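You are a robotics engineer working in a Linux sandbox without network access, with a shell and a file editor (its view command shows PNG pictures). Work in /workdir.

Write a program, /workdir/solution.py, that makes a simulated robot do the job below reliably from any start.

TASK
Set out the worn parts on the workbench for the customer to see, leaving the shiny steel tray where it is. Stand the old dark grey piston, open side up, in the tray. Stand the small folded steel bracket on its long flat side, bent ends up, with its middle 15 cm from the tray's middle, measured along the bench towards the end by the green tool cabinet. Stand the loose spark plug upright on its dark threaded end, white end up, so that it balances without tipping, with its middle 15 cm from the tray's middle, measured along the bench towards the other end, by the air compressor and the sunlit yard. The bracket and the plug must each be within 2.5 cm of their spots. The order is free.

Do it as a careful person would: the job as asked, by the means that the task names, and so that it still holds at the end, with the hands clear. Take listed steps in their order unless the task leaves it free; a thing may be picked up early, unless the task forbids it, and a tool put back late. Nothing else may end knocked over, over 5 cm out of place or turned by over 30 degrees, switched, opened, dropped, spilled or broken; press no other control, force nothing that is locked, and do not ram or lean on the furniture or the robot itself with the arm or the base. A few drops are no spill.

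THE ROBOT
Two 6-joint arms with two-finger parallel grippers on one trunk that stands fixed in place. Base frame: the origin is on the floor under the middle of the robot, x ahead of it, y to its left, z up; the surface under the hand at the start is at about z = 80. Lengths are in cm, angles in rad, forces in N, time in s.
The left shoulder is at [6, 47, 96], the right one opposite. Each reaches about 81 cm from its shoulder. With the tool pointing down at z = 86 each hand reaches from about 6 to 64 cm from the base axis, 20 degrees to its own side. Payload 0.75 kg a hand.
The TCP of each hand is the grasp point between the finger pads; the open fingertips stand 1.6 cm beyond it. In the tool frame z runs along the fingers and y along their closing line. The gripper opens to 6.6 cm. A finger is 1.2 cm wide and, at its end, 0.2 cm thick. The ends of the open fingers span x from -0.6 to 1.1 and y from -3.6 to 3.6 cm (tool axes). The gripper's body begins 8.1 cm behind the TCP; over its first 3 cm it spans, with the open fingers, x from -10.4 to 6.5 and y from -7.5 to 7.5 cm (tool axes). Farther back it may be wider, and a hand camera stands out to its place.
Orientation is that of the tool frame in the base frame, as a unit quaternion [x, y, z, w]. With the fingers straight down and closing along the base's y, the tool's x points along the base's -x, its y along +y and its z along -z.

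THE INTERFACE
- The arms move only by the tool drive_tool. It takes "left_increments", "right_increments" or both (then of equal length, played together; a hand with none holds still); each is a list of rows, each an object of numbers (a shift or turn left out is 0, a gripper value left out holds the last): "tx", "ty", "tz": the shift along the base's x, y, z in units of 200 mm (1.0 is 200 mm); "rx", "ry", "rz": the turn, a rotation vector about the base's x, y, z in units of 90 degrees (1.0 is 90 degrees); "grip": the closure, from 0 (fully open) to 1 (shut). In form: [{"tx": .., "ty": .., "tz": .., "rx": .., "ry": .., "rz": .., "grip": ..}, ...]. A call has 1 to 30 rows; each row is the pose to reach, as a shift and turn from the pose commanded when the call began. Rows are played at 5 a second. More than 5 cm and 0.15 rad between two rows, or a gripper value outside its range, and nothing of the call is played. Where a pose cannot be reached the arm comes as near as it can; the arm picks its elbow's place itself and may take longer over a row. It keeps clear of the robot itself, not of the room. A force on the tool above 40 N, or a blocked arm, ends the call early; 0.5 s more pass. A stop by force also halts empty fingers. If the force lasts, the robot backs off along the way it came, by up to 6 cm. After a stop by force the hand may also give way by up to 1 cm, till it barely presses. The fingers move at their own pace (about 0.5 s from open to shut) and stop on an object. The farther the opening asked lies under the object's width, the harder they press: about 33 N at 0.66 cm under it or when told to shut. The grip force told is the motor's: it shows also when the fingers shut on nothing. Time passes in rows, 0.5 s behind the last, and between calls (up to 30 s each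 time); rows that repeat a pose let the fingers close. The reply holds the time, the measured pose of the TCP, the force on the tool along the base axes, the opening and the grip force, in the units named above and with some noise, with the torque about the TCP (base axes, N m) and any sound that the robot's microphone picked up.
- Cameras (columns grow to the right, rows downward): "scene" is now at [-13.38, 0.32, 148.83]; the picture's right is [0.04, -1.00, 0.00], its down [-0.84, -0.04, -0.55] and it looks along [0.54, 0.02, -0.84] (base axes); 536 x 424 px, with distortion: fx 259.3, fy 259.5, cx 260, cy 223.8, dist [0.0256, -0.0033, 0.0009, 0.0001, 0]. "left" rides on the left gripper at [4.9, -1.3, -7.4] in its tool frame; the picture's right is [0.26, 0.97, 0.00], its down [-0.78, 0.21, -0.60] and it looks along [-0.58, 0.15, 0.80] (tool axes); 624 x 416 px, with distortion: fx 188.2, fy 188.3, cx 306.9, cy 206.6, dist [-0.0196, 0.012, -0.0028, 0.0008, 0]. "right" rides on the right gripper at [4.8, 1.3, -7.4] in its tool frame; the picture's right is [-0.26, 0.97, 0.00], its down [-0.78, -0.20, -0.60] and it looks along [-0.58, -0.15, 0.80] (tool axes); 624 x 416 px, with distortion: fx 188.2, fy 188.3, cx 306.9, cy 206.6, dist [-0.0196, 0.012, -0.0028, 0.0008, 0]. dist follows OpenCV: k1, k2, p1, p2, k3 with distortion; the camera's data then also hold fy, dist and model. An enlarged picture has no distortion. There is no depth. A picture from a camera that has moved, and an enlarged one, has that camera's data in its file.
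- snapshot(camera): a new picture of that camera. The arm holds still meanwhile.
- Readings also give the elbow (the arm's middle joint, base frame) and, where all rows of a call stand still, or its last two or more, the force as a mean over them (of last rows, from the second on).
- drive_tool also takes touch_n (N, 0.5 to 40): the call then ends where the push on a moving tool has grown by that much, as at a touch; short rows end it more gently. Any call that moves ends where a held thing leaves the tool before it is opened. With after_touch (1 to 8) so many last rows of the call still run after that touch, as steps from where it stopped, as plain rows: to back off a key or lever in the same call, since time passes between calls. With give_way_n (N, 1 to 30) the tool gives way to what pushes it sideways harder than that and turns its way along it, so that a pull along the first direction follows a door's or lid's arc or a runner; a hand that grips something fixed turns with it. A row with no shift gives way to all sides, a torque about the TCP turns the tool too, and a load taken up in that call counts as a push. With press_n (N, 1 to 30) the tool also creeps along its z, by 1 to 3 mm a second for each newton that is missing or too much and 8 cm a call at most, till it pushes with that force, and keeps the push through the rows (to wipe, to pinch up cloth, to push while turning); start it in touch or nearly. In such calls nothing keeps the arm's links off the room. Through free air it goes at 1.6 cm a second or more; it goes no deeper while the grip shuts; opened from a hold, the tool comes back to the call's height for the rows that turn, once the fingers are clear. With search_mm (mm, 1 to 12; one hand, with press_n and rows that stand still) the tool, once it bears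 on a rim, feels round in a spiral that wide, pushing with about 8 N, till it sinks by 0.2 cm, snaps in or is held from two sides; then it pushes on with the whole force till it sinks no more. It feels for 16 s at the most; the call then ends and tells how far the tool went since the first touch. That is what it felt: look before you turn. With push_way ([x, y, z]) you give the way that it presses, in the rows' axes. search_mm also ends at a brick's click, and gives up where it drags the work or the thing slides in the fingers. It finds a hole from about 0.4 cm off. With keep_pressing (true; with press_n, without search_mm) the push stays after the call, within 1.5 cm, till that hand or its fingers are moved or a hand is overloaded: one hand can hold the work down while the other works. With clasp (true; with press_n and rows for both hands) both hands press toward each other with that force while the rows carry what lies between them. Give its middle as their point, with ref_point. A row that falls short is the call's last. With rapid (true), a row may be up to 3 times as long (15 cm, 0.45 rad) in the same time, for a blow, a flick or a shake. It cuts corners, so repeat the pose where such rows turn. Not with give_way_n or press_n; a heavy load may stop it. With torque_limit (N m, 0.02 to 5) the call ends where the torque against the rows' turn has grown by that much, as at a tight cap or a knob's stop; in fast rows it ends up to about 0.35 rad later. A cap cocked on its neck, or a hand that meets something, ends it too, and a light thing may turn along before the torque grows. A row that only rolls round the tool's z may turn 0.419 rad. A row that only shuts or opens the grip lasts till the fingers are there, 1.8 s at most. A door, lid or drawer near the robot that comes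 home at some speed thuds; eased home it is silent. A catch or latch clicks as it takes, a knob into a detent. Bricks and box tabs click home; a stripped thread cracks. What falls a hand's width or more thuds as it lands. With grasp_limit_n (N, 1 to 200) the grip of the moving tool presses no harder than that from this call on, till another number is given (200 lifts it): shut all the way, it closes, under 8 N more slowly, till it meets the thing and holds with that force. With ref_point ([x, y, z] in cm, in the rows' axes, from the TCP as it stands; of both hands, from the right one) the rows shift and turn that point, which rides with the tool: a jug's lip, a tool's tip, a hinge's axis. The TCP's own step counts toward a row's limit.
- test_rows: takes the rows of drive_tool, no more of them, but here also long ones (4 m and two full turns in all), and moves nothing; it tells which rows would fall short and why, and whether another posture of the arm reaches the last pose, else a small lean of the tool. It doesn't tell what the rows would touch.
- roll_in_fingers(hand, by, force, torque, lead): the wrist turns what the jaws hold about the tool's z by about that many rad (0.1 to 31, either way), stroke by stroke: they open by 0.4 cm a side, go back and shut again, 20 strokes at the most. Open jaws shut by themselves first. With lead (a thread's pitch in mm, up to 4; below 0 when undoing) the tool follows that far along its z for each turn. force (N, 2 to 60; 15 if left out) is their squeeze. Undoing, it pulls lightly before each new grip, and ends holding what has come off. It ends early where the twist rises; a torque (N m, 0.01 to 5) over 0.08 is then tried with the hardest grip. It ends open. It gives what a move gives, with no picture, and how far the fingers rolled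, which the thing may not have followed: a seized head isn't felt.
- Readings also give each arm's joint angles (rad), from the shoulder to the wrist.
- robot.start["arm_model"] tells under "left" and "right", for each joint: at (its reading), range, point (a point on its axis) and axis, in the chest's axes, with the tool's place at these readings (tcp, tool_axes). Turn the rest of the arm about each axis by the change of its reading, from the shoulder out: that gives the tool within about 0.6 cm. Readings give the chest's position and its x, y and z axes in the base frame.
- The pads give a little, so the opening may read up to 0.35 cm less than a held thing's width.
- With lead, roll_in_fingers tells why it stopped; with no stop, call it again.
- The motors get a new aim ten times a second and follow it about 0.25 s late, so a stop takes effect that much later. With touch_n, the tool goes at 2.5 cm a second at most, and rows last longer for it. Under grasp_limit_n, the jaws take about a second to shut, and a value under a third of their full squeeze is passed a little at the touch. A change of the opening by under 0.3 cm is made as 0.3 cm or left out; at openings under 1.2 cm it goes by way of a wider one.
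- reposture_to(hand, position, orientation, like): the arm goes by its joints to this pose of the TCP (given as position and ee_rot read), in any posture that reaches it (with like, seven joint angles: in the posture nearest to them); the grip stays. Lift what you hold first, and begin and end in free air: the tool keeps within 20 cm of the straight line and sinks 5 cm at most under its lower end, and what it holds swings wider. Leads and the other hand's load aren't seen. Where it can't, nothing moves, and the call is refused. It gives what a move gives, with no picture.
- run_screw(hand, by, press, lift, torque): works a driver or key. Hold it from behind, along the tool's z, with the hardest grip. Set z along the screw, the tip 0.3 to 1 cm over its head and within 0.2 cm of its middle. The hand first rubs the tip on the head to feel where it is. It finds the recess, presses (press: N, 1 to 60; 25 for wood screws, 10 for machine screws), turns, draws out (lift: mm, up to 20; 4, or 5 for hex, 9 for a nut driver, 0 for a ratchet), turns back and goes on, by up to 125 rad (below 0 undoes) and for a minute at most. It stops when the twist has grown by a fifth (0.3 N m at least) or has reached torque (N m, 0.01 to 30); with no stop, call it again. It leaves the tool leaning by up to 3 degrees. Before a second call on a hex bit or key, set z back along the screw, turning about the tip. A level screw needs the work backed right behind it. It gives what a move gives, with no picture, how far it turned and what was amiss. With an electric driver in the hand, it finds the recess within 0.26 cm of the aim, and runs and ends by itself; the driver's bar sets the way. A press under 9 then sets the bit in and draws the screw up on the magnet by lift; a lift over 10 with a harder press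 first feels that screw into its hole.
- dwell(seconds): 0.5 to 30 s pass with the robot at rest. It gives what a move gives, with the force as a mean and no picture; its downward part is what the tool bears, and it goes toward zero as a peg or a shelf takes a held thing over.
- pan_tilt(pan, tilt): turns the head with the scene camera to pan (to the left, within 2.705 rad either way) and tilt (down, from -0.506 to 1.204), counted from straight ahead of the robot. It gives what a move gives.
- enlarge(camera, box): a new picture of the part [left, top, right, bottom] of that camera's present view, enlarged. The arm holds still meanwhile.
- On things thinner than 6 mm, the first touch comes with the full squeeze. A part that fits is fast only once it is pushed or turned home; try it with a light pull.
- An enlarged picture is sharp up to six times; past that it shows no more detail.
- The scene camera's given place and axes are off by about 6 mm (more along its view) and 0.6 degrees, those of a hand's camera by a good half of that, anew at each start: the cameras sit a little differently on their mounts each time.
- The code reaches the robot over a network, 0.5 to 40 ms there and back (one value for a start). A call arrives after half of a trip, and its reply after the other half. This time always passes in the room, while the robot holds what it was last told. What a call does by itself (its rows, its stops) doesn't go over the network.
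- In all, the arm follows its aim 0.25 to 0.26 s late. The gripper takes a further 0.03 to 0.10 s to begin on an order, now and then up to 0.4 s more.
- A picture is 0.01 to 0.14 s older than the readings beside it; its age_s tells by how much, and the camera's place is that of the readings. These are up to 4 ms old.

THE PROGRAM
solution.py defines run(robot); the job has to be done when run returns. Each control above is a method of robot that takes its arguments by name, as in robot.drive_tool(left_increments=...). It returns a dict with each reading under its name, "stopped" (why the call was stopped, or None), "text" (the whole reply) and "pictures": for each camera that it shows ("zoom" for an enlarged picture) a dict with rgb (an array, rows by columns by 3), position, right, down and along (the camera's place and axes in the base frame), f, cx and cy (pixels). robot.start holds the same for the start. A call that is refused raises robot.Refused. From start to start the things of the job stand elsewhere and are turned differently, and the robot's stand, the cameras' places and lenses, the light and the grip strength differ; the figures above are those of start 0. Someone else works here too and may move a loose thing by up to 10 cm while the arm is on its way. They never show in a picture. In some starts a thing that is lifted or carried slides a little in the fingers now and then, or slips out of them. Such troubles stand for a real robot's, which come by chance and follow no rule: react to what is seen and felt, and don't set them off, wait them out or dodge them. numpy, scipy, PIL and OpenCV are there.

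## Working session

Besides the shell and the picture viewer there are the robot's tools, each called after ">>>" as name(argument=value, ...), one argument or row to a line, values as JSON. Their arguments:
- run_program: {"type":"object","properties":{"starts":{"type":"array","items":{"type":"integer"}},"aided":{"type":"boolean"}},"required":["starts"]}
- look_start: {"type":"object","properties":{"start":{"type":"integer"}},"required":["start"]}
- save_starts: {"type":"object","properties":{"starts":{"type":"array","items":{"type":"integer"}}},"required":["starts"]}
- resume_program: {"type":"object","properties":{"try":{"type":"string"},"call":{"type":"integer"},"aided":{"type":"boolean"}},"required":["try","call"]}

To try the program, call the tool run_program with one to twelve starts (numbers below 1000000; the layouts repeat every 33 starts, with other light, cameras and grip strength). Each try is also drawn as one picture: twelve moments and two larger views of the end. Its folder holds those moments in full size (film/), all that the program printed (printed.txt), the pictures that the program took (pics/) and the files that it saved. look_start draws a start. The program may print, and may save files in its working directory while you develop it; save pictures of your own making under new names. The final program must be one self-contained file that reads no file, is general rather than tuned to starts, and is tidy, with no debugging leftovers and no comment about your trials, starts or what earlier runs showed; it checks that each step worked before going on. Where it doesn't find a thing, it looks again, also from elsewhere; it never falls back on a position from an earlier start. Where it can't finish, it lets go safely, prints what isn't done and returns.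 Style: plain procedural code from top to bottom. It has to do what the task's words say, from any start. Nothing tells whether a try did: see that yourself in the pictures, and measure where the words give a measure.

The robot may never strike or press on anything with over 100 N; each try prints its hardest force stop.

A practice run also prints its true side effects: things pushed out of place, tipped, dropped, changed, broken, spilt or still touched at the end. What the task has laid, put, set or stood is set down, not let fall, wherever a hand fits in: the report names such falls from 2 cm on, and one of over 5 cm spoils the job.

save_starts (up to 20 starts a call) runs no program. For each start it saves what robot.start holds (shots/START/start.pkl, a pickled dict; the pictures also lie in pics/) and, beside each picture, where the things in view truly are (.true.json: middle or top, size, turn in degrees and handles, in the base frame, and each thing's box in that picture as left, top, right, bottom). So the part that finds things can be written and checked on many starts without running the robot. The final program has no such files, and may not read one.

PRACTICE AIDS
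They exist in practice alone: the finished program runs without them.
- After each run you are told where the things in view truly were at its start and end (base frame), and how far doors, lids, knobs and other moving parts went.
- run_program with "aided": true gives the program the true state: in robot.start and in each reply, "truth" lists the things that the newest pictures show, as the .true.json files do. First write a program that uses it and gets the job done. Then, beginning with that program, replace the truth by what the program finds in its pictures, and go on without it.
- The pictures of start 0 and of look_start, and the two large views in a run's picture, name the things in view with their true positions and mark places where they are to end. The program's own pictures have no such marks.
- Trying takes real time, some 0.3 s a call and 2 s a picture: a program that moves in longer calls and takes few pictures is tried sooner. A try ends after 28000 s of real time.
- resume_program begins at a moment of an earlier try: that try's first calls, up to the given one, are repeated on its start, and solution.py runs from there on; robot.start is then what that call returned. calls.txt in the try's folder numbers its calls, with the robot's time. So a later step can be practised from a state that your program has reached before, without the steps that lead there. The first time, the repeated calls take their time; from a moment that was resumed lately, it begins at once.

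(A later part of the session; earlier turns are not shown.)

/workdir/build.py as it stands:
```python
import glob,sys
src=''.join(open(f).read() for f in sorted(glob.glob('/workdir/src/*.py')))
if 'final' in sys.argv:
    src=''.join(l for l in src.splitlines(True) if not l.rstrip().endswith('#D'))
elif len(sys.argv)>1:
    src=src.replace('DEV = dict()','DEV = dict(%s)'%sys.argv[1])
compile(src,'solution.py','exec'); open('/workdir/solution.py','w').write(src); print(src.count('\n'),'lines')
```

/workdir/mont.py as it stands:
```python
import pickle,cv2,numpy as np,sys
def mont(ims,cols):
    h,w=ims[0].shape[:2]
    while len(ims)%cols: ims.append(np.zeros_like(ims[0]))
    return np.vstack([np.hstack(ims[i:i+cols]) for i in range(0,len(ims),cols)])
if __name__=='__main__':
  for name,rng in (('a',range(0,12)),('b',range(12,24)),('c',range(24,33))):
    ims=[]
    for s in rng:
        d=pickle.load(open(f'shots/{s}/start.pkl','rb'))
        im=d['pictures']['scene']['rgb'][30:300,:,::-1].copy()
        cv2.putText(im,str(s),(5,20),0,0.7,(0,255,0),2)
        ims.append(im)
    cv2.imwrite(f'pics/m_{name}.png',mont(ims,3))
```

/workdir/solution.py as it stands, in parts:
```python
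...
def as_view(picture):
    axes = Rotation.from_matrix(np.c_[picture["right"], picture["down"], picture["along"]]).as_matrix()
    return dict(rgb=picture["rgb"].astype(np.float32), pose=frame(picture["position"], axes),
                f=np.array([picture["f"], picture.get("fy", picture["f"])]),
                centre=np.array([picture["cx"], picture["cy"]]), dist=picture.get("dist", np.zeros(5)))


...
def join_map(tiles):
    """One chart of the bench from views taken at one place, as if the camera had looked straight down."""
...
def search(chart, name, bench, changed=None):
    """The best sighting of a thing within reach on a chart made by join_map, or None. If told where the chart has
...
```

```bash
cd /workdir; md5sum solution.py; ls runs/032_start117 runs/032_start117/film; ls runs/032_start117/pics | tail -24; cat show.py; python - <<'E'
import numpy as np
R={110:((49.3,-11.3),(49.3,-10.9),(49.1,3.7),(49.1,-26.3)),111:((54.9,5.2),(54.9,5.0),(54.8,20.4),(55.0,-10.0)),112:((50.1,3.2),(49.9,3.0),(50.2,17.9),(49.9,-11.7)),113:((55.9,-6.1),(55.9,-5.8),(56.0,8.7),(55.7,-21.3)),114:((59.3,-5.4),(59.3,-5.3),(59.2,9.7),(59.1,-20.4)),115:((58.9,-2.0),(59.4,-1.7),(59.0,12.7),(59.0,-16.7)),116:((56.8,2.5),(56.5,2.6),(57.1,17.0),(56.9,-12.4)),117:((63.2,-5.5),(62.8,-5.4),(63.4,9.3),(63.0,-20.7)),118:((61.5,-4.4),(61.7,-4.0),(61.6,10.2),(61.8,-19.3)),119:((51.5,-9.3),(51.7,-9.5),(51.5,5.5),(51.4,-24.0)),120:((54.6,-9.8),(54.5,-9.8),(54.5,5.1),(54.3,-24.8)),121:((54.5,-7.4),(54.3,-7.6),(54.8,7.4),(54.4,-22.5))}
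for k,v in R.items():
    t,p,b,g=map(np.array,v); print(k, *[round(float(np.linalg.norm(x)),2) for x in (p-t,b-t-[0,15],g-t+[0,15])])
E
```

```text
2c0032b82487e393c53b81a1231a2fc4  solution.py
runs/032_start117:
calls.txt
film
film.png
pics
printed.txt
solution.py

runs/032_start117/film:
00_0s.png
01_43s.png
02_67s.png
03_87s.png
04_111s.png
05_137s.png
06_163s.png
07_204s.png
08_241s.png
09_299s.png
10_353s.png
11_396s.png
353_right.json
353_right.png
357_right.json
357_right.png
383_scene.json
383_scene.png
384_zoom.json
384_zoom.png
385_zoom.json
385_zoom.png
386_zoom.json
386_zoom.png
387_zoom.json
387_zoom.png
388_zoom.json
388_zoom.png
389_zoom.json
389_zoom.png
390_zoom.json
390_zoom.png
391_zoom.json
391_zoom.png
392_zoom.json
392_zoom.png
import cv2,glob,sys,numpy as np
from mont import mont
# show.py out cols w files...
out,cols,w=sys.argv[1],int(sys.argv[2]),int(sys.argv[3])
ims=[]
for f in sys.argv[4:]:
    im=cv2.imread(f); h=int(w*0.7); s=min(w/im.shape[1],h/im.shape[0]); im=cv2.resize(im,None,fx=s,fy=s,interpolation=cv2.INTER_AREA if s<1 else cv2.INTER_CUBIC)
    c=np.zeros((h,w,3),np.uint8); c[:im.shape[0],:im.shape[1]]=im[:h,:w]
    cv2.putText(c,f.split('/')[-1][:-4],(5,18),0,0.6,(0,255,0),2); ims.append(c)
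cv2.imwrite(out,mont(ims,cols))
110 0.4 0.2 0.2
111 0.2 0.22 0.22
112 0.28 0.32 0.22
113 0.3 0.22 0.28
114 0.1 0.14 0.2
115 0.58 0.32 0.32
116 0.32 0.58 0.14
117 0.41 0.28 0.28
118 0.45 0.41 0.32
119 0.28 0.2 0.32
120 0.1 0.14 0.3
121 0.28 0.36 0.14
```

View /workdir/runs/032_start117/film.png

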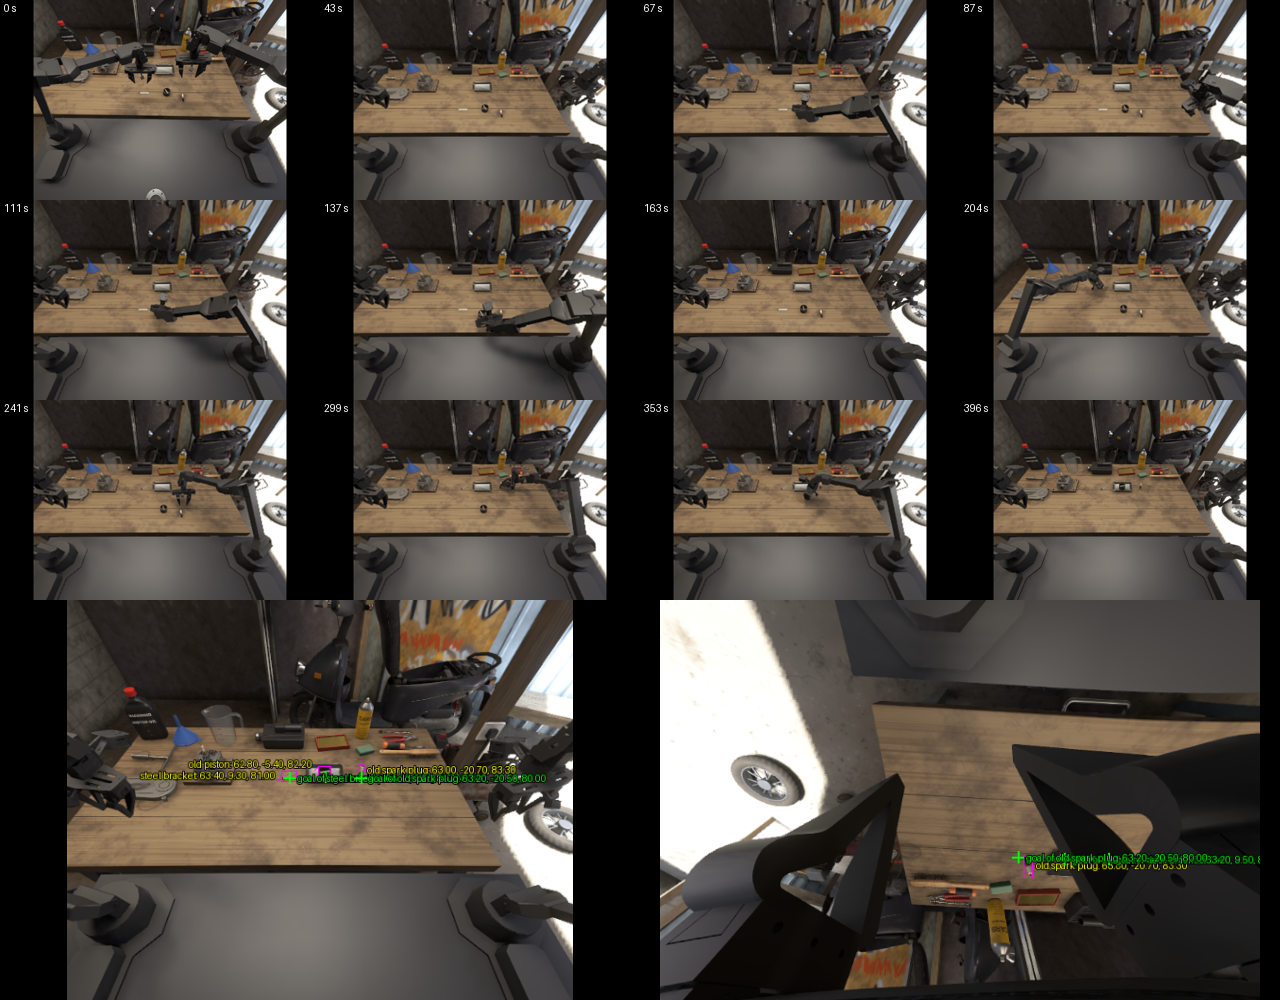

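```bash
cd /workdir; cat > ends.py <<'E'
import sys,glob,json,cv2,numpy as np,re
import solution as S
from mont import mont
ims=[]
for d in sys.argv[2:]:
    zs=sorted(glob.glob(d+'/pics/*_zoom.json'),key=lambda f:int(f.split('/')[-1].split('_')[0]))[-9:]
    tiles=[]
    for z in zs:
        j=json.load(open(z)); j['rgb']=cv2.imread(z[:-5]+'.png')[...,::-1]; tiles.append(S.as_view(j))
    b=S.join_map(tiles); b.update(things={},doubts=[])
    t=S.search(b,'tray',b); x,y,_=t['place']
    i,j=((np.array([x,y])-S.MAP_CORNER)/S.CELL).astype(int)
    c=b['rgb'][i-60:i+100,j-210:j+210][::-1,::-1,::-1]
    c=cv2.resize(np.clip(c*1.25,0,255).astype(np.uint8),None,fx=1.5,fy=1.5,interpolation=cv2.INTER_CUBIC)
    cv2.putText(c,d.split('start')[-1],(5,22),0,0.8,(0,255,0),2); ims.append(c)
cv2.imwrite(sys.argv[1],mont(ims,2))
E
python ends.py ends032.png runs/032_start*; for s in 113 117 121; do echo == $s; cat runs/032_start$s/printed.txt; done; head -c 1500 runs/032_start117/calls.txt
```

```text
== 113
the fingers did not close on the piston
All three parts stand on their spots.
== 117
the piston slipped out of the fingers
the fingers did not close on the piston
the piston slipped out of the fingers
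All three parts stand on their spots.
== 121
the left hand did not get where it should
All three parts stand on their spots.
1 2.0 s drive_tool
2 3.7 s drive_tool
3 5.4 s drive_tool
4 7.2 s drive_tool
5 8.9 s drive_tool
6 10.0 s drive_tool
7 11.1 s pan_tilt
8 11.1 s snapshot
9 11.1 s enlarge
10 11.1 s enlarge
11 11.1 s enlarge
12 11.2 s enlarge
13 11.2 s enlarge
14 11.2 s enlarge
15 11.2 s enlarge
16 11.2 s enlarge
17 11.2 s enlarge
18 42.7 s drive_tool
19 44.5 s drive_tool
20 46.2 s drive_tool
21 47.1 s drive_tool
22 47.1 s enlarge
23 49.0 s drive_tool
24 50.7 s drive_tool
25 51.8 s drive_tool
26 53.3 s drive_tool
27 53.3 s snapshot
28 55.4 s drive_tool
29 56.1 s drive_tool
30 56.8 s drive_tool
31 56.8 s snapshot
32 59.6 s drive_tool
33 60.3 s drive_tool
34 61.0 s drive_tool
35 61.9 s drive_tool
36 62.6 s drive_tool
37 63.3 s drive_tool
38 64.0 s drive_tool
39 64.8 s drive_tool
40 65.5 s drive_tool
41 67.2 s drive_tool
42 68.2 s drive_tool
43 68.9 s drive_tool
44 70.6 s drive_tool
45 71.8 s drive_tool
46 73.9 s drive_tool
47 75.8 s drive_tool
48 77.6 s drive_tool
49 79.3 s drive_tool
50 80.3 s drive_tool
51 81.3 s pan_tilt
52 81.3 s snapshot
53 81.3 s enlarge
54 81.3 s enlarge
55 81.3 s enlarge
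56 81.3 s enlarge
57 81.3 s enlarge
58 81.3 s enlarge
59 81.4 s enlarge
60 81.4 s enlarge
61 81.4 s enlarge
62 86.7 s drive_tool
63 88.4 s drive_tool
64 90.1 s drive_tool
65 92.5 s drive_tool
66 93.5 s drive_tool
67 95.8 s drive_tool
68 95.8 s snapshot
69 98.0 s drive_tool
70 98.0 s snapshot
71 100.6 s drive_tool
72 101.3 s drive_tool
73 102.0 s drive_tool
74 103.0 s drive_tool
75 103.7 s drive_tool
76 104.
```

View /workdir/ends032.png

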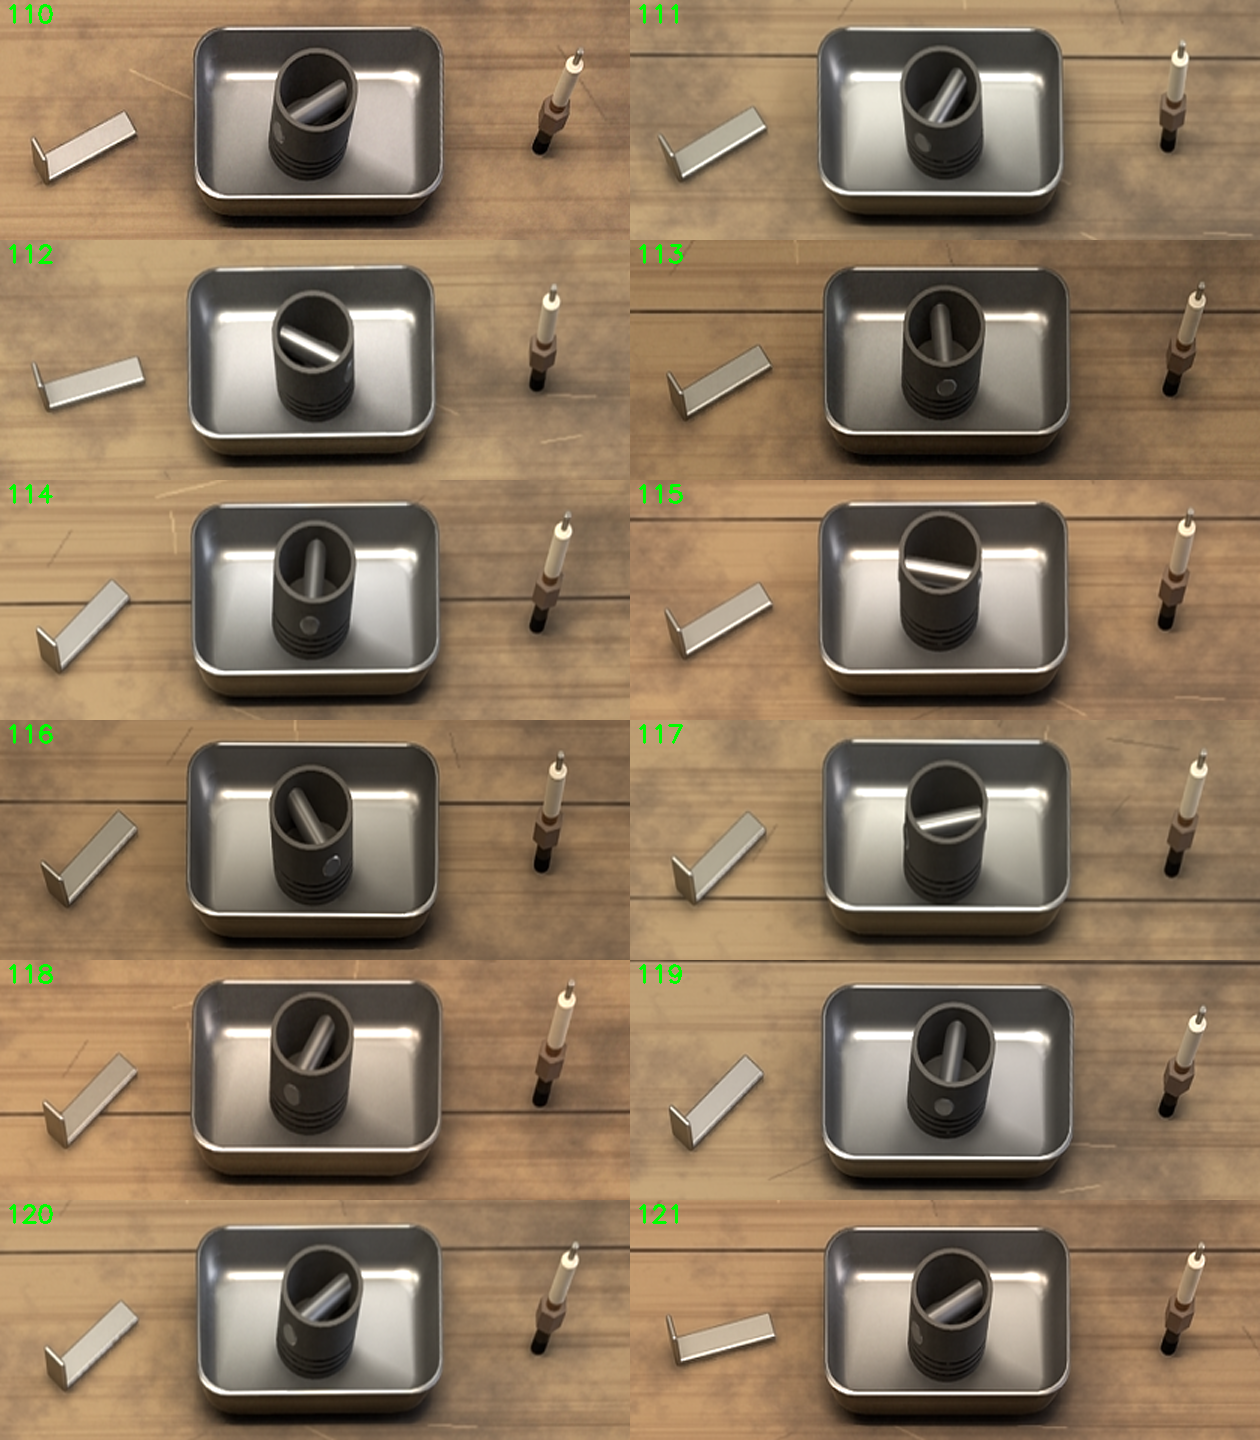

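```bash
cd /workdir; cp solution.py final_032.py; python build.py; cat sv.py | head -30
```

```text
1109 lines
import sys,re
for run in sys.argv[1:]:
    print('==',run); last={}; prev=''
    for l in open(f'/workdir/runs/{run}/log.txt'):
        o=None
        if re.match(r'\s*\d+ survey \{',l):
            d=eval(l[l.index('{'):l.rindex('}')+1]); ch=[]
            for n in ('tray','piston','bracket','plug'):
                v=d.get(n); w=last.get(n)
                if (v is None)!=(w is None) or v and (v[0]!=w[0] or abs(v[1][0]-w[1][0])+abs(v[1][1]-w[1][1])>0.5):
                    ch.append(f"{n} {v[0][0]} ({v[1][0]:.1f},{v[1][1]:.1f},{v[1][2]:.0f}) {v[2]}" if v else n+' GONE')
            last=d; o='S: '+'; '.join(ch) if ch else None
        elif ' PLAN ' in l:
            o=re.sub(r"[',()\[\]]|lean|\.0\b",'',l[11:].strip()).replace('False','').replace('  ',' ')
            if o.endswith('None'): o=None if 'True' not in o else 'noplan '+o.split()[0]
        elif 'SETBACK' in l: o='!'+l[14:].strip().replace(' out of the fingers','')[:60]
        if o and o!=prev: print(o,end=' | ' if not o.startswith('S:') else '\n   '); prev=o
    print()
```

>>> run_program(
  starts=[113,117,121],
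  aided=true,
)

```text
start 113: the program ran to its end; ended at 301 s after 275 calls; force stops 0; side effects: none; picture: runs/033_start113/film.png
truly, at the start (base frame, cm): old piston middle [28.0, 13.1, 81.8], turned 76.0 degrees; bolt dish top [55.9, -6.1, 80.4], turned -90.0 degrees; steel bracket middle [39.2, 0.1, 81.0], turned -90.0 degrees; workbench top [73.0, 17.5, 80.0], turned -90.0 degrees; old spark plug middle [36.4, -13.0, 80.8], turned -90.0 degrees; parts tray middle [55.9, -6.1, 81.2], turned -90.0 degrees; right bench drawer middle [38.9, -7.5, 67.0], slid to 0.0 (shut 0.0, open 34.0)
truly, at the end (base frame, cm): old piston middle [55.9, -6.7, 82.2], turned 47.0 degrees; bolt dish top [55.9, -6.6, 80.4], turned -90.0 degrees; steel bracket middle [55.8, 8.7, 81.0], turned -59.0 degrees; workbench top [73.0, 17.5, 80.0], turned -90.0 degrees; old spark plug middle [56.1, -21.7, 83.3], turned 60.0 degrees; left bench drawer middle [38.9, 45.5, 67.0], slid to 0.0 (shut 0.0, open 34.0)
truly, parts that move: right bench drawer slides from 0 (shut) to 340 (open) mm: 0 at the start, 0 to 0 on the way, 0 at the end; left bench drawer slides from 0 (shut) to 340 (open) mm: 0 at the start, 0 to 0 on the way, 0 at the end
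the bracket slipped out of the fingers
All three parts stand on their spots.

start 117: the program ran to its end; ended at 259 s after 225 calls; force stops 0; side effects: none; picture: runs/033_start117/film.png
truly, at the start (base frame, cm): old piston middle [39.9, -6.7, 81.8], turned -153.0 degrees; bolt dish top [63.2, -5.5, 80.4], turned -90.0 degrees; steel bracket middle [40.2, 9.4, 81.0], turned -90.0 degrees; workbench top [73.0, 12.5, 80.0], turned -90.0 degrees; old spark plug middle [36.4, -18.0, 80.8], turned -90.0 degrees; parts tray middle [63.2, -5.5, 81.2], turned -90.0 degrees; right bench drawer middle [38.9, -12.5, 67.0], slid to 0.0 (shut 0.0, open 34.0); left bench drawer middle [38.9, 40.5, 67.0], slid to 0.0 (shut 0.0, open 34.0)
truly, at the end (base frame, cm): old piston middle [63.1, -5.7, 82.2], turned -120.0 degrees; bolt dish top [63.2, -5.5, 80.4], turned -90.0 degrees; steel bracket middle [63.3, 9.5, 81.0], turned -43.0 degrees; workbench top [73.0, 12.5, 80.0], turned -90.0 degrees; old spark plug middle [62.9, -20.7, 83.3], turned 46.0 degrees; left bench drawer middle [38.9, 40.5, 67.0], slid to 0.0 (shut 0.0, open 34.0)
truly, parts that move: right bench drawer slides from 0 (shut) to 340 (open) mm: 0 at the start, 0 to 0 on the way, 0 at the end; left bench drawer slides from 0 (shut) to 340 (open) mm: 0 at the start, 0 to 0 on the way, 0 at the end
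All three parts stand on their spots.

start 121: the program ran to its end; ended at 251 s after 230 calls; force stops 0; side effects: none; picture: runs/033_start121/film.png
truly, at the start (base frame, cm): old piston middle [42.6, 1.0, 81.8], turned 123.0 degrees; bolt dish top [54.5, -7.4, 80.4], turned -90.0 degrees; steel bracket middle [35.1, 15.2, 81.0], turned -90.0 degrees; workbench top [73.0, 17.5, 80.0], turned -90.0 degrees; old spark plug middle [36.4, -13.0, 80.8], turned -90.0 degrees; parts tray middle [54.5, -7.4, 81.2], turned -90.0 degrees; right bench drawer middle [38.9, -7.5, 67.0], slid to 0.0 (shut 0.0, open 34.0)
truly, at the end (base frame, cm): old piston middle [54.3, -7.5, 82.2], turned 122.0 degrees; bolt dish top [54.5, -7.4, 80.4], turned -90.0 degrees; steel bracket middle [54.0, 8.0, 81.0], turned -45.0 degrees; workbench top [73.0, 17.5, 80.0], turned -90.0 degrees; old spark plug middle [54.4, -22.5, 83.3], turned 61.0 degrees; left bench drawer middle [38.9, 45.5, 67.0], slid to 0.0 (shut 0.0, open 34.0)
truly, parts that move: right bench drawer slides from 0 (shut) to 340 (open) mm: 0 at the start, 0 to 0 on the way, 0 at the end; left bench drawer slides from 0 (shut) to 340 (open) mm: 0 at the start, 0 to 0 on the way, 0 at the end
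All three parts stand on their spots.
```

```bash
cd /workdir; cp final_032.py solution.py; for s in 113 117 121; do echo == $s; awk '{k=$4; if(k!=p){if(p)printf "%s-%s:%s ", a,b,substr(p,1,3); a=$1; p=k} b=$1} END{print a"-"b":"p}' runs/032_start$s/calls.txt; ls runs/032_start$s/pics | grep -v zoom | grep png | tr '\n' ' '; echo; done
```

```text
== 113
1-7:dri 8-8:pan 9-9:sna 10-18:enl 19-22:dri 23-23:enl 24-28:dri 29-29:sna 30-32:dri 33-33:sna 34-56:dri 57-57:pan 58-58:sna 59-67:enl 68-73:dri 74-74:sna 75-76:dri 77-77:sna 78-99:dri 100-100:sna 101-102:dri 103-103:sna 104-105:dri 106-107:sna 108-111:dri 112-112:sna 113-127:dri 128-128:pan 129-129:sna 130-138:enl 139-142:dri 143-143:enl 144-147:dri 148-148:sna 149-150:dri 151-151:sna 152-160:dri 161-161:sna 162-162:dri 163-163:sna 164-164:dri 165-165:sna 166-186:dri 187-187:pan 188-188:sna 189-197:enl 198-202:dri 203-203:sna 204-205:dri 206-206:sna 207-222:dri 223-223:sna 224-225:dri 226-226:sna 227-228:dri 229-229:sna 230-231:dri 232-232:sna 233-234:dri 235-236:sna 237-237:enl 238-245:dri 246-246:sna 247-247:enl 248-251:dri 252-252:sna 253-253:enl 254-259:dri 260-260:sna 261-261:enl 262-262:dri 263-263:sna 264-269:dri 270-270:pan 271-271:sna 272-280:enlarge
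000_left.png 000_right.png 000_scene.png 011_scene.png 034_right.png 038_right.png 068_scene.png 086_right.png 090_right.png 116_right.png 119_right.png 123_right.png 124_right.png 129_right.png 149_scene.png 170_left.png 173_left.png 184_left.png 186_left.png 188_left.png 214_scene.png 230_right.png 233_right.png 251_right.png 254_right.png 258_right.png 261_right.png 264_right.png 265_right.png 276_right.png 282_right.png 291_right.png 294_right.png 303_scene.png 
== 117
1-6:dri 7-7:pan 8-8:sna 9-17:enl 18-21:dri 22-22:enl 23-26:dri 27-27:sna 28-30:dri 31-31:sna 32-50:dri 51-51:pan 52-52:sna 53-61:enl 62-67:dri 68-68:sna 69-69:dri 70-70:sna 71-89:dri 90-90:pan 91-91:sna 92-100:enl 101-105:dri 106-106:sna 107-108:dri 109-109:sna 110-126:dri 127-127:pan 128-128:sna 129-137:enl 138-141:dri 142-142:enl 143-147:dri 148-148:sna 149-150:dri 151-151:sna 152-163:dri 164-164:sna 165-166:dri 167-168:sna 169-170:dri 171-171:sna 172-192:dri 193-193:pan 194-194:sna 195-203:enl 204-208:dri 209-209:sna 210-213:dri 214-214:sna 215-229:dri 230-230:sna 231-232:dri 233-233:sna 234-235:dri 236-236:sna 237-238:dri 239-239:sna 240-240:dri 241-241:sna 242-242:enl 243-250:dri 251-251:sna 252-252:enl 253-255:dri 256-256:sna 257-257:enl 258-264:dri 265-265:sna 266-266:enl 267-267:dri 268-268:sna 269-275:dri 276-276:pan 277-277:sna 278-286:enl 287-291:dri 292-292:sna 293-293:dri 294-294:sna 295-305:dri 306-306:sna 307-308:dri 309-309:sna 310-311:dri 312-312:sna 313-314:dri 315-315:sna 316-317:dri 318-319:sna 320-322:dri 323-323:sna 324-345:dri 346-346:pan 347-347:sna 348-356:enlarge
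000_left.png 000_right.png 000_scene.png 010_scene.png 031_right.png 036_right.png 061_scene.png 079_right.png 082_right.png 106_scene.png 123_right.png 126_right.png 148_scene.png 170_left.png 173_left.png 187_left.png 190_left.png 191_left.png 195_left.png 220_scene.png 236_right.png 241_right.png 258_right.png 261_right.png 265_right.png 268_right.png 270_right.png 281_right.png 286_right.png 295_right.png 299_right.png 309_scene.png 324_right.png 327_right.png 339_right.png 342_right.png 346_right.png 349_right.png 352_right.png 353_right.png 357_right.png 383_scene.png 
== 121
1-6:dri 7-7:pan 8-8:sna 9-17:enl 18-21:dri 22-22:enl 23-26:dri 27-27:sna 28-29:dri 30-30:sna 31-41:dri 42-42:sna 43-43:dri 44-44:sna 45-47:dri 48-48:sna 49-62:dri 63-63:pan 64-64:sna 65-73:enl 74-77:dri 78-78:enl 79-82:dri 83-83:sna 84-121:dri 122-122:pan 123-123:sna 124-132:enl 133-136:dri 137-137:sna 138-139:dri 140-140:sna 141-151:dri 152-152:sna 153-153:dri 154-154:sna 155-155:dri 156-156:sna 157-178:dri 179-179:pan 180-180:sna 181-189:enl 190-194:dri 195-195:sna 196-200:dri 201-201:sna 202-212:dri 213-213:sna 214-215:dri 216-216:sna 217-218:dri 219-219:sna 220-221:dri 222-222:sna 223-224:dri 225-226:sna 227-227:enl 228-230:dri 231-231:sna 232-232:enl 233-233:dri 234-234:sna 235-235:enl 236-241:dri 242-242:sna 243-243:enl 244-244:dri 245-245:sna 246-251:dri 252-252:pan 253-253:sna 254-262:enlarge
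000_left.png 000_right.png 000_scene.png 009_scene.png 030_right.png 034_right.png 048_right.png 050_right.png 055_right.png 074_scene.png 095_left.png 140_scene.png 155_left.png 159_left.png 172_left.png 174_left.png 176_left.png 202_scene.png 218_right.png 224_right.png 237_right.png 240_right.png 243_right.png 247_right.png 250_right.png 251_right.png 256_right.png 260_right.png 268_right.png 271_right.png 280_scene.png 
```

```bash
cd /workdir; f(){ awk -v a=$2 -v b=$3 '{d=$2-p;p=$2; if($1>=a&&$1<=b) printf "%d:%.1f ",$1,d} END{print ""}' runs/032_start$1/calls.txt; }; f 113 29 57; f 117 27 51; f 117 68 90; f 117 106 127; f 121 83 122
python show.py m.png 3 520 runs/032_start113/pics/034_right.png runs/032_start113/pics/038_right.png runs/032_start117/pics/036_right.png runs/032_start117/pics/082_right.png runs/032_start117/pics/126_right.png runs/032_start121/pics/095_left.png
```

```text
29:0.0 30:2.2 31:0.9 32:0.7 33:0.0 34:2.1 35:0.8 36:0.7 37:0.7 38:0.7 39:0.7 40:0.7 41:0.7 42:0.8 43:0.7 44:0.7 45:0.7 46:0.7 47:1.9 48:1.7 49:1.4 50:0.7 51:2.6 52:1.9 53:1.7 54:1.9 55:1.7 56:0.7 57:1.0 
27:0.0 28:2.1 29:0.7 30:0.7 31:0.0 32:2.8 33:0.7 34:0.7 35:0.9 36:0.7 37:0.7 38:0.7 39:0.8 40:0.7 41:1.7 42:1.0 43:0.7 44:1.7 45:1.2 46:2.1 47:1.9 48:1.8 49:1.7 50:1.0 51:1.0 
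68:0.0 69:2.2 70:0.0 71:2.6 72:0.7 73:0.7 74:1.0 75:0.7 76:0.7 77:0.7 78:0.7 79:0.7 80:0.7 81:1.7 82:1.8 83:1.3 84:0.7 85:2.1 86:2.0 87:1.7 88:1.7 89:1.1 90:1.0 
106:0.0 107:1.8 108:0.7 109:0.1 110:1.7 111:0.7 112:0.9 113:0.8 114:0.7 115:1.7 116:1.0 117:0.7 118:1.1 119:1.1 120:1.7 121:1.0 122:0.8 123:2.9 124:1.9 125:1.7 126:1.7 127:1.0 
83:0.0 84:3.6 85:1.8 86:0.7 87:0.7 88:0.7 89:0.8 90:0.7 91:0.7 92:0.7 93:0.7 94:0.7 95:0.8 96:0.7 97:0.7 98:0.7 99:0.7 100:1.7 101:0.9 102:0.7 103:0.7 104:0.8 105:0.7 106:0.7 107:0.7 108:0.8 109:0.7 110:0.7 111:0.7 112:0.7 113:0.8 114:0.7 115:0.7 116:0.7 117:2.6 118:1.7 119:1.7 120:1.8 121:1.5 122:1.0 
```

View /workdir/m.png

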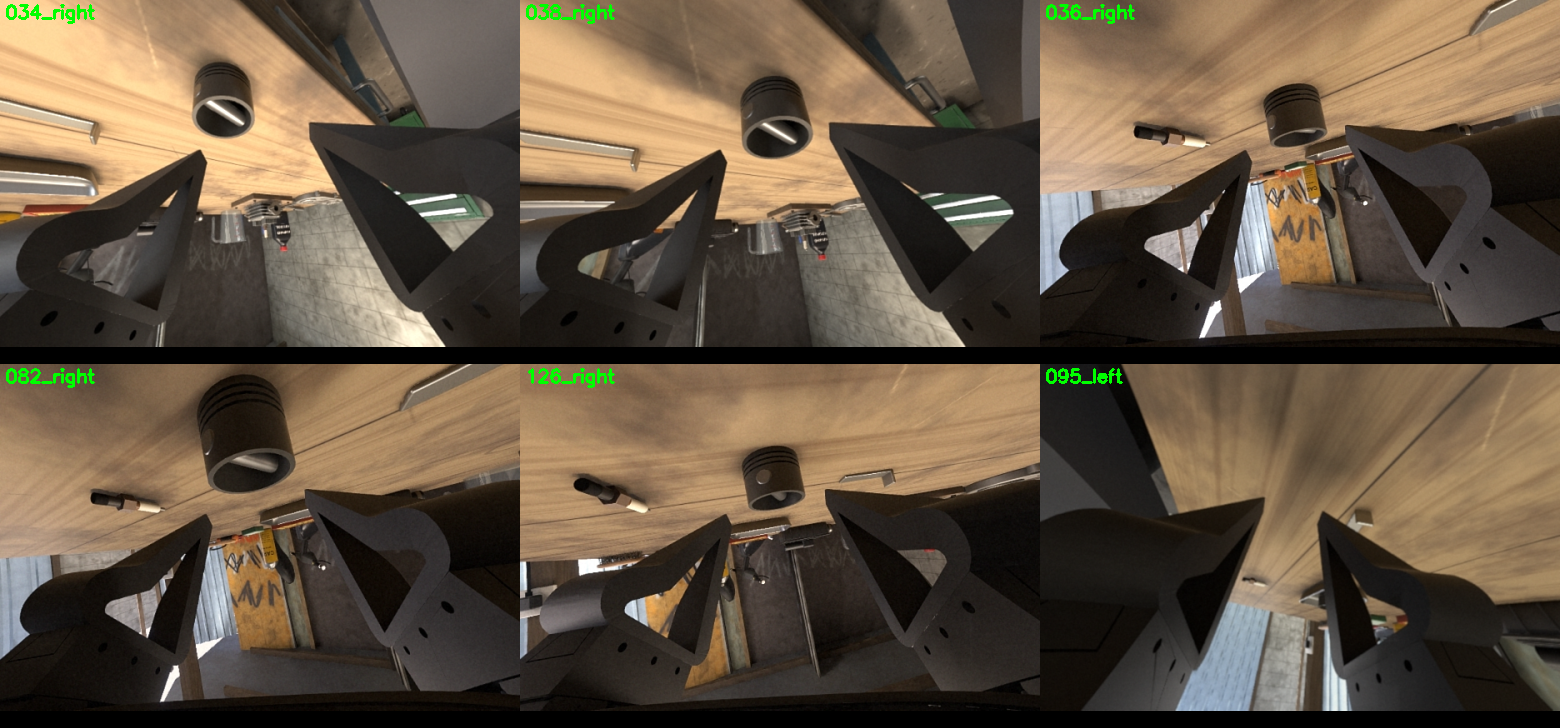

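```bash
cd /workdir; cat > solution.py <<'E'
def run(robot):
    print({k: v for k, v in robot.start.items() if k.endswith(("position", "width", "contact_force")) and not k.startswith("chest")}, robot.start.get("stopped"))
    for c in ("left", "right"):
        robot.snapshot(camera=c)
    r = robot.snapshot(camera="scene")
E
python show.py m.png 3 520 runs/032_start117/pics/031_right.png runs/032_start117/pics/079_right.png runs/032_start117/pics/123_right.png runs/032_start113/pics/068_scene.png runs/032_start117/pics/061_scene.png runs/032_start117/pics/106_scene.png
```

```text
(no output)
```

>>> resume_program(
  try="032_start113",
  call=47,
)

```text
start 113: the program ran to its end; ended at 73 s after 3 calls; force stops 0; side effects: none; picture: runs/034_start113/film.png
truly, at the start (base frame, cm): old piston middle [28.0, 13.1, 81.8], turned 76.0 degrees; bolt dish top [55.9, -6.1, 80.4], turned -90.0 degrees; steel bracket middle [39.2, 0.1, 81.0], turned -90.0 degrees; workbench top [73.0, 17.5, 80.0], turned -90.0 degrees; old spark plug middle [36.4, -13.0, 80.8], turned -90.0 degrees; parts tray middle [55.9, -6.1, 81.2], turned -90.0 degrees; right bench drawer middle [38.9, -7.5, 67.0], slid to 0.0 (shut 0.0, open 34.0)
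truly, at the end (base frame, cm): old piston middle [34.3, 15.3, 81.8], turned 65.0 degrees; bolt dish top [55.9, -6.1, 80.4], turned -90.0 degrees; steel bracket middle [39.2, 0.1, 81.0], turned -90.0 degrees; workbench top [73.0, 17.5, 80.0], turned -90.0 degrees; right bench drawer middle [38.9, -7.5, 67.0], slid to 0.0 (shut 0.0, open 34.0); parts tray middle [55.9, -6.1, 81.2], turned -90.0 degrees; left bench drawer middle [38.9, 45.5, 67.0], slid to 0.0 (shut 0.0, open 34.0)
truly, parts that move: right bench drawer slides from 0 (shut) to 340 (open) mm: 0 at the start, 0 to 0 on the way, 0 at the end; left bench drawer slides from 0 (shut) to 340 (open) mm: 0 at the start, 0 to 0 on the way, 0 at the end
{'left_position': [21.98, 42.16, 108.18], 'left_contact_force': [1.1, -0.8, 0.2], 'left_grip_width': 6.6, 'right_position': [29.02, 12.24, 82.04], 'right_contact_force': [2.3, 7.2, 1.5], 'right_grip_width': 0.0} None
```

>>> resume_program(
  try="032_start117",
  call=70,
)

```text
start 117: the program ran to its end; ended at 98 s after 3 calls; force stops 0; side effects: none; picture: runs/035_start117/film.png
truly, at the start (base frame, cm): old piston middle [39.9, -6.7, 81.8], turned -153.0 degrees; bolt dish top [63.2, -5.5, 80.4], turned -90.0 degrees; steel bracket middle [40.2, 9.4, 81.0], turned -90.0 degrees; workbench top [73.0, 12.5, 80.0], turned -90.0 degrees; old spark plug middle [36.4, -18.0, 80.8], turned -90.0 degrees; parts tray middle [63.2, -5.5, 81.2], turned -90.0 degrees; right bench drawer middle [38.9, -12.5, 67.0], slid to 0.0 (shut 0.0, open 34.0); left bench drawer middle [38.9, 40.5, 67.0], slid to 0.0 (shut 0.0, open 34.0)
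truly, at the end (base frame, cm): old piston middle [35.0, -3.8, 81.8], turned -155.0 degrees; bolt dish top [63.2, -5.5, 80.4], turned -90.0 degrees; steel bracket middle [40.2, 9.4, 81.0], turned -90.0 degrees; workbench top [73.0, 12.5, 80.0], turned -90.0 degrees; old spark plug middle [36.4, -18.0, 80.8], turned -90.0 degrees; right bench drawer middle [38.9, -12.5, 67.0], slid to 0.0 (shut 0.0, open 34.0); parts tray middle [63.2, -5.5, 81.2], turned -90.0 degrees; left bench drawer middle [38.9, 40.5, 67.0], slid to 0.0 (shut 0.0, open 34.0)
truly, parts that move: right bench drawer slides from 0 (shut) to 340 (open) mm: 0 at the start, 0 to 0 on the way, 0 at the end; left bench drawer slides from 0 (shut) to 340 (open) mm: 0 at the start, 0 to 0 on the way, 0 at the end
{'left_position': [21.51, 42.45, 108.32], 'left_contact_force': [-0.6, -0.8, -0.2], 'left_grip_width': 6.6, 'right_position': [34.87, -4.76, 86.01], 'right_contact_force': [-6.7, -16.8, 3.3], 'right_grip_width': 6.55} None
```

>>> resume_program(
  try="032_start121",
  call=99,
)

```text
start 121: the program ran to its end; ended at 125 s after 3 calls; force stops 0; side effects: none; picture: runs/036_start121/film.png
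truly, at the start (base frame, cm): old piston middle [42.6, 1.0, 81.8], turned 123.0 degrees; bolt dish top [54.5, -7.4, 80.4], turned -90.0 degrees; steel bracket middle [35.1, 15.2, 81.0], turned -90.0 degrees; workbench top [73.0, 17.5, 80.0], turned -90.0 degrees; old spark plug middle [36.4, -13.0, 80.8], turned -90.0 degrees; parts tray middle [54.5, -7.4, 81.2], turned -90.0 degrees; right bench drawer middle [38.9, -7.5, 67.0], slid to 0.0 (shut 0.0, open 34.0)
truly, at the end (base frame, cm): old piston middle [54.3, -7.6, 82.2], turned 123.0 degrees; bolt dish top [54.5, -7.4, 80.4], turned -90.0 degrees; steel bracket middle [43.8, 15.0, 81.0], turned -74.0 degrees; workbench top [73.0, 17.5, 80.0], turned -90.0 degrees; old spark plug middle [36.4, -13.0, 80.8], turned -90.0 degrees; right bench drawer middle [38.9, -7.5, 67.0], slid to 0.0 (shut 0.0, open 34.0); parts tray middle [54.5, -7.4, 81.2], turned -90.0 degrees
truly, parts that move: right bench drawer slides from 0 (shut) to 340 (open) mm: 0 at the start, 0 to 0 on the way, 0 at the end; left bench drawer slides from 0 (shut) to 340 (open) mm: 0 at the start, 0 to 0 on the way, 0 at the end
{'left_position': [31.24, -10.33, 83.97], 'left_contact_force': [0.3, 1.4, 3.7], 'left_grip_width': 3.59, 'right_position': [22.24, -42.3, 108.38], 'right_contact_force': [3.1, 0.0, 0.9], 'right_grip_width': 6.59} None
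```

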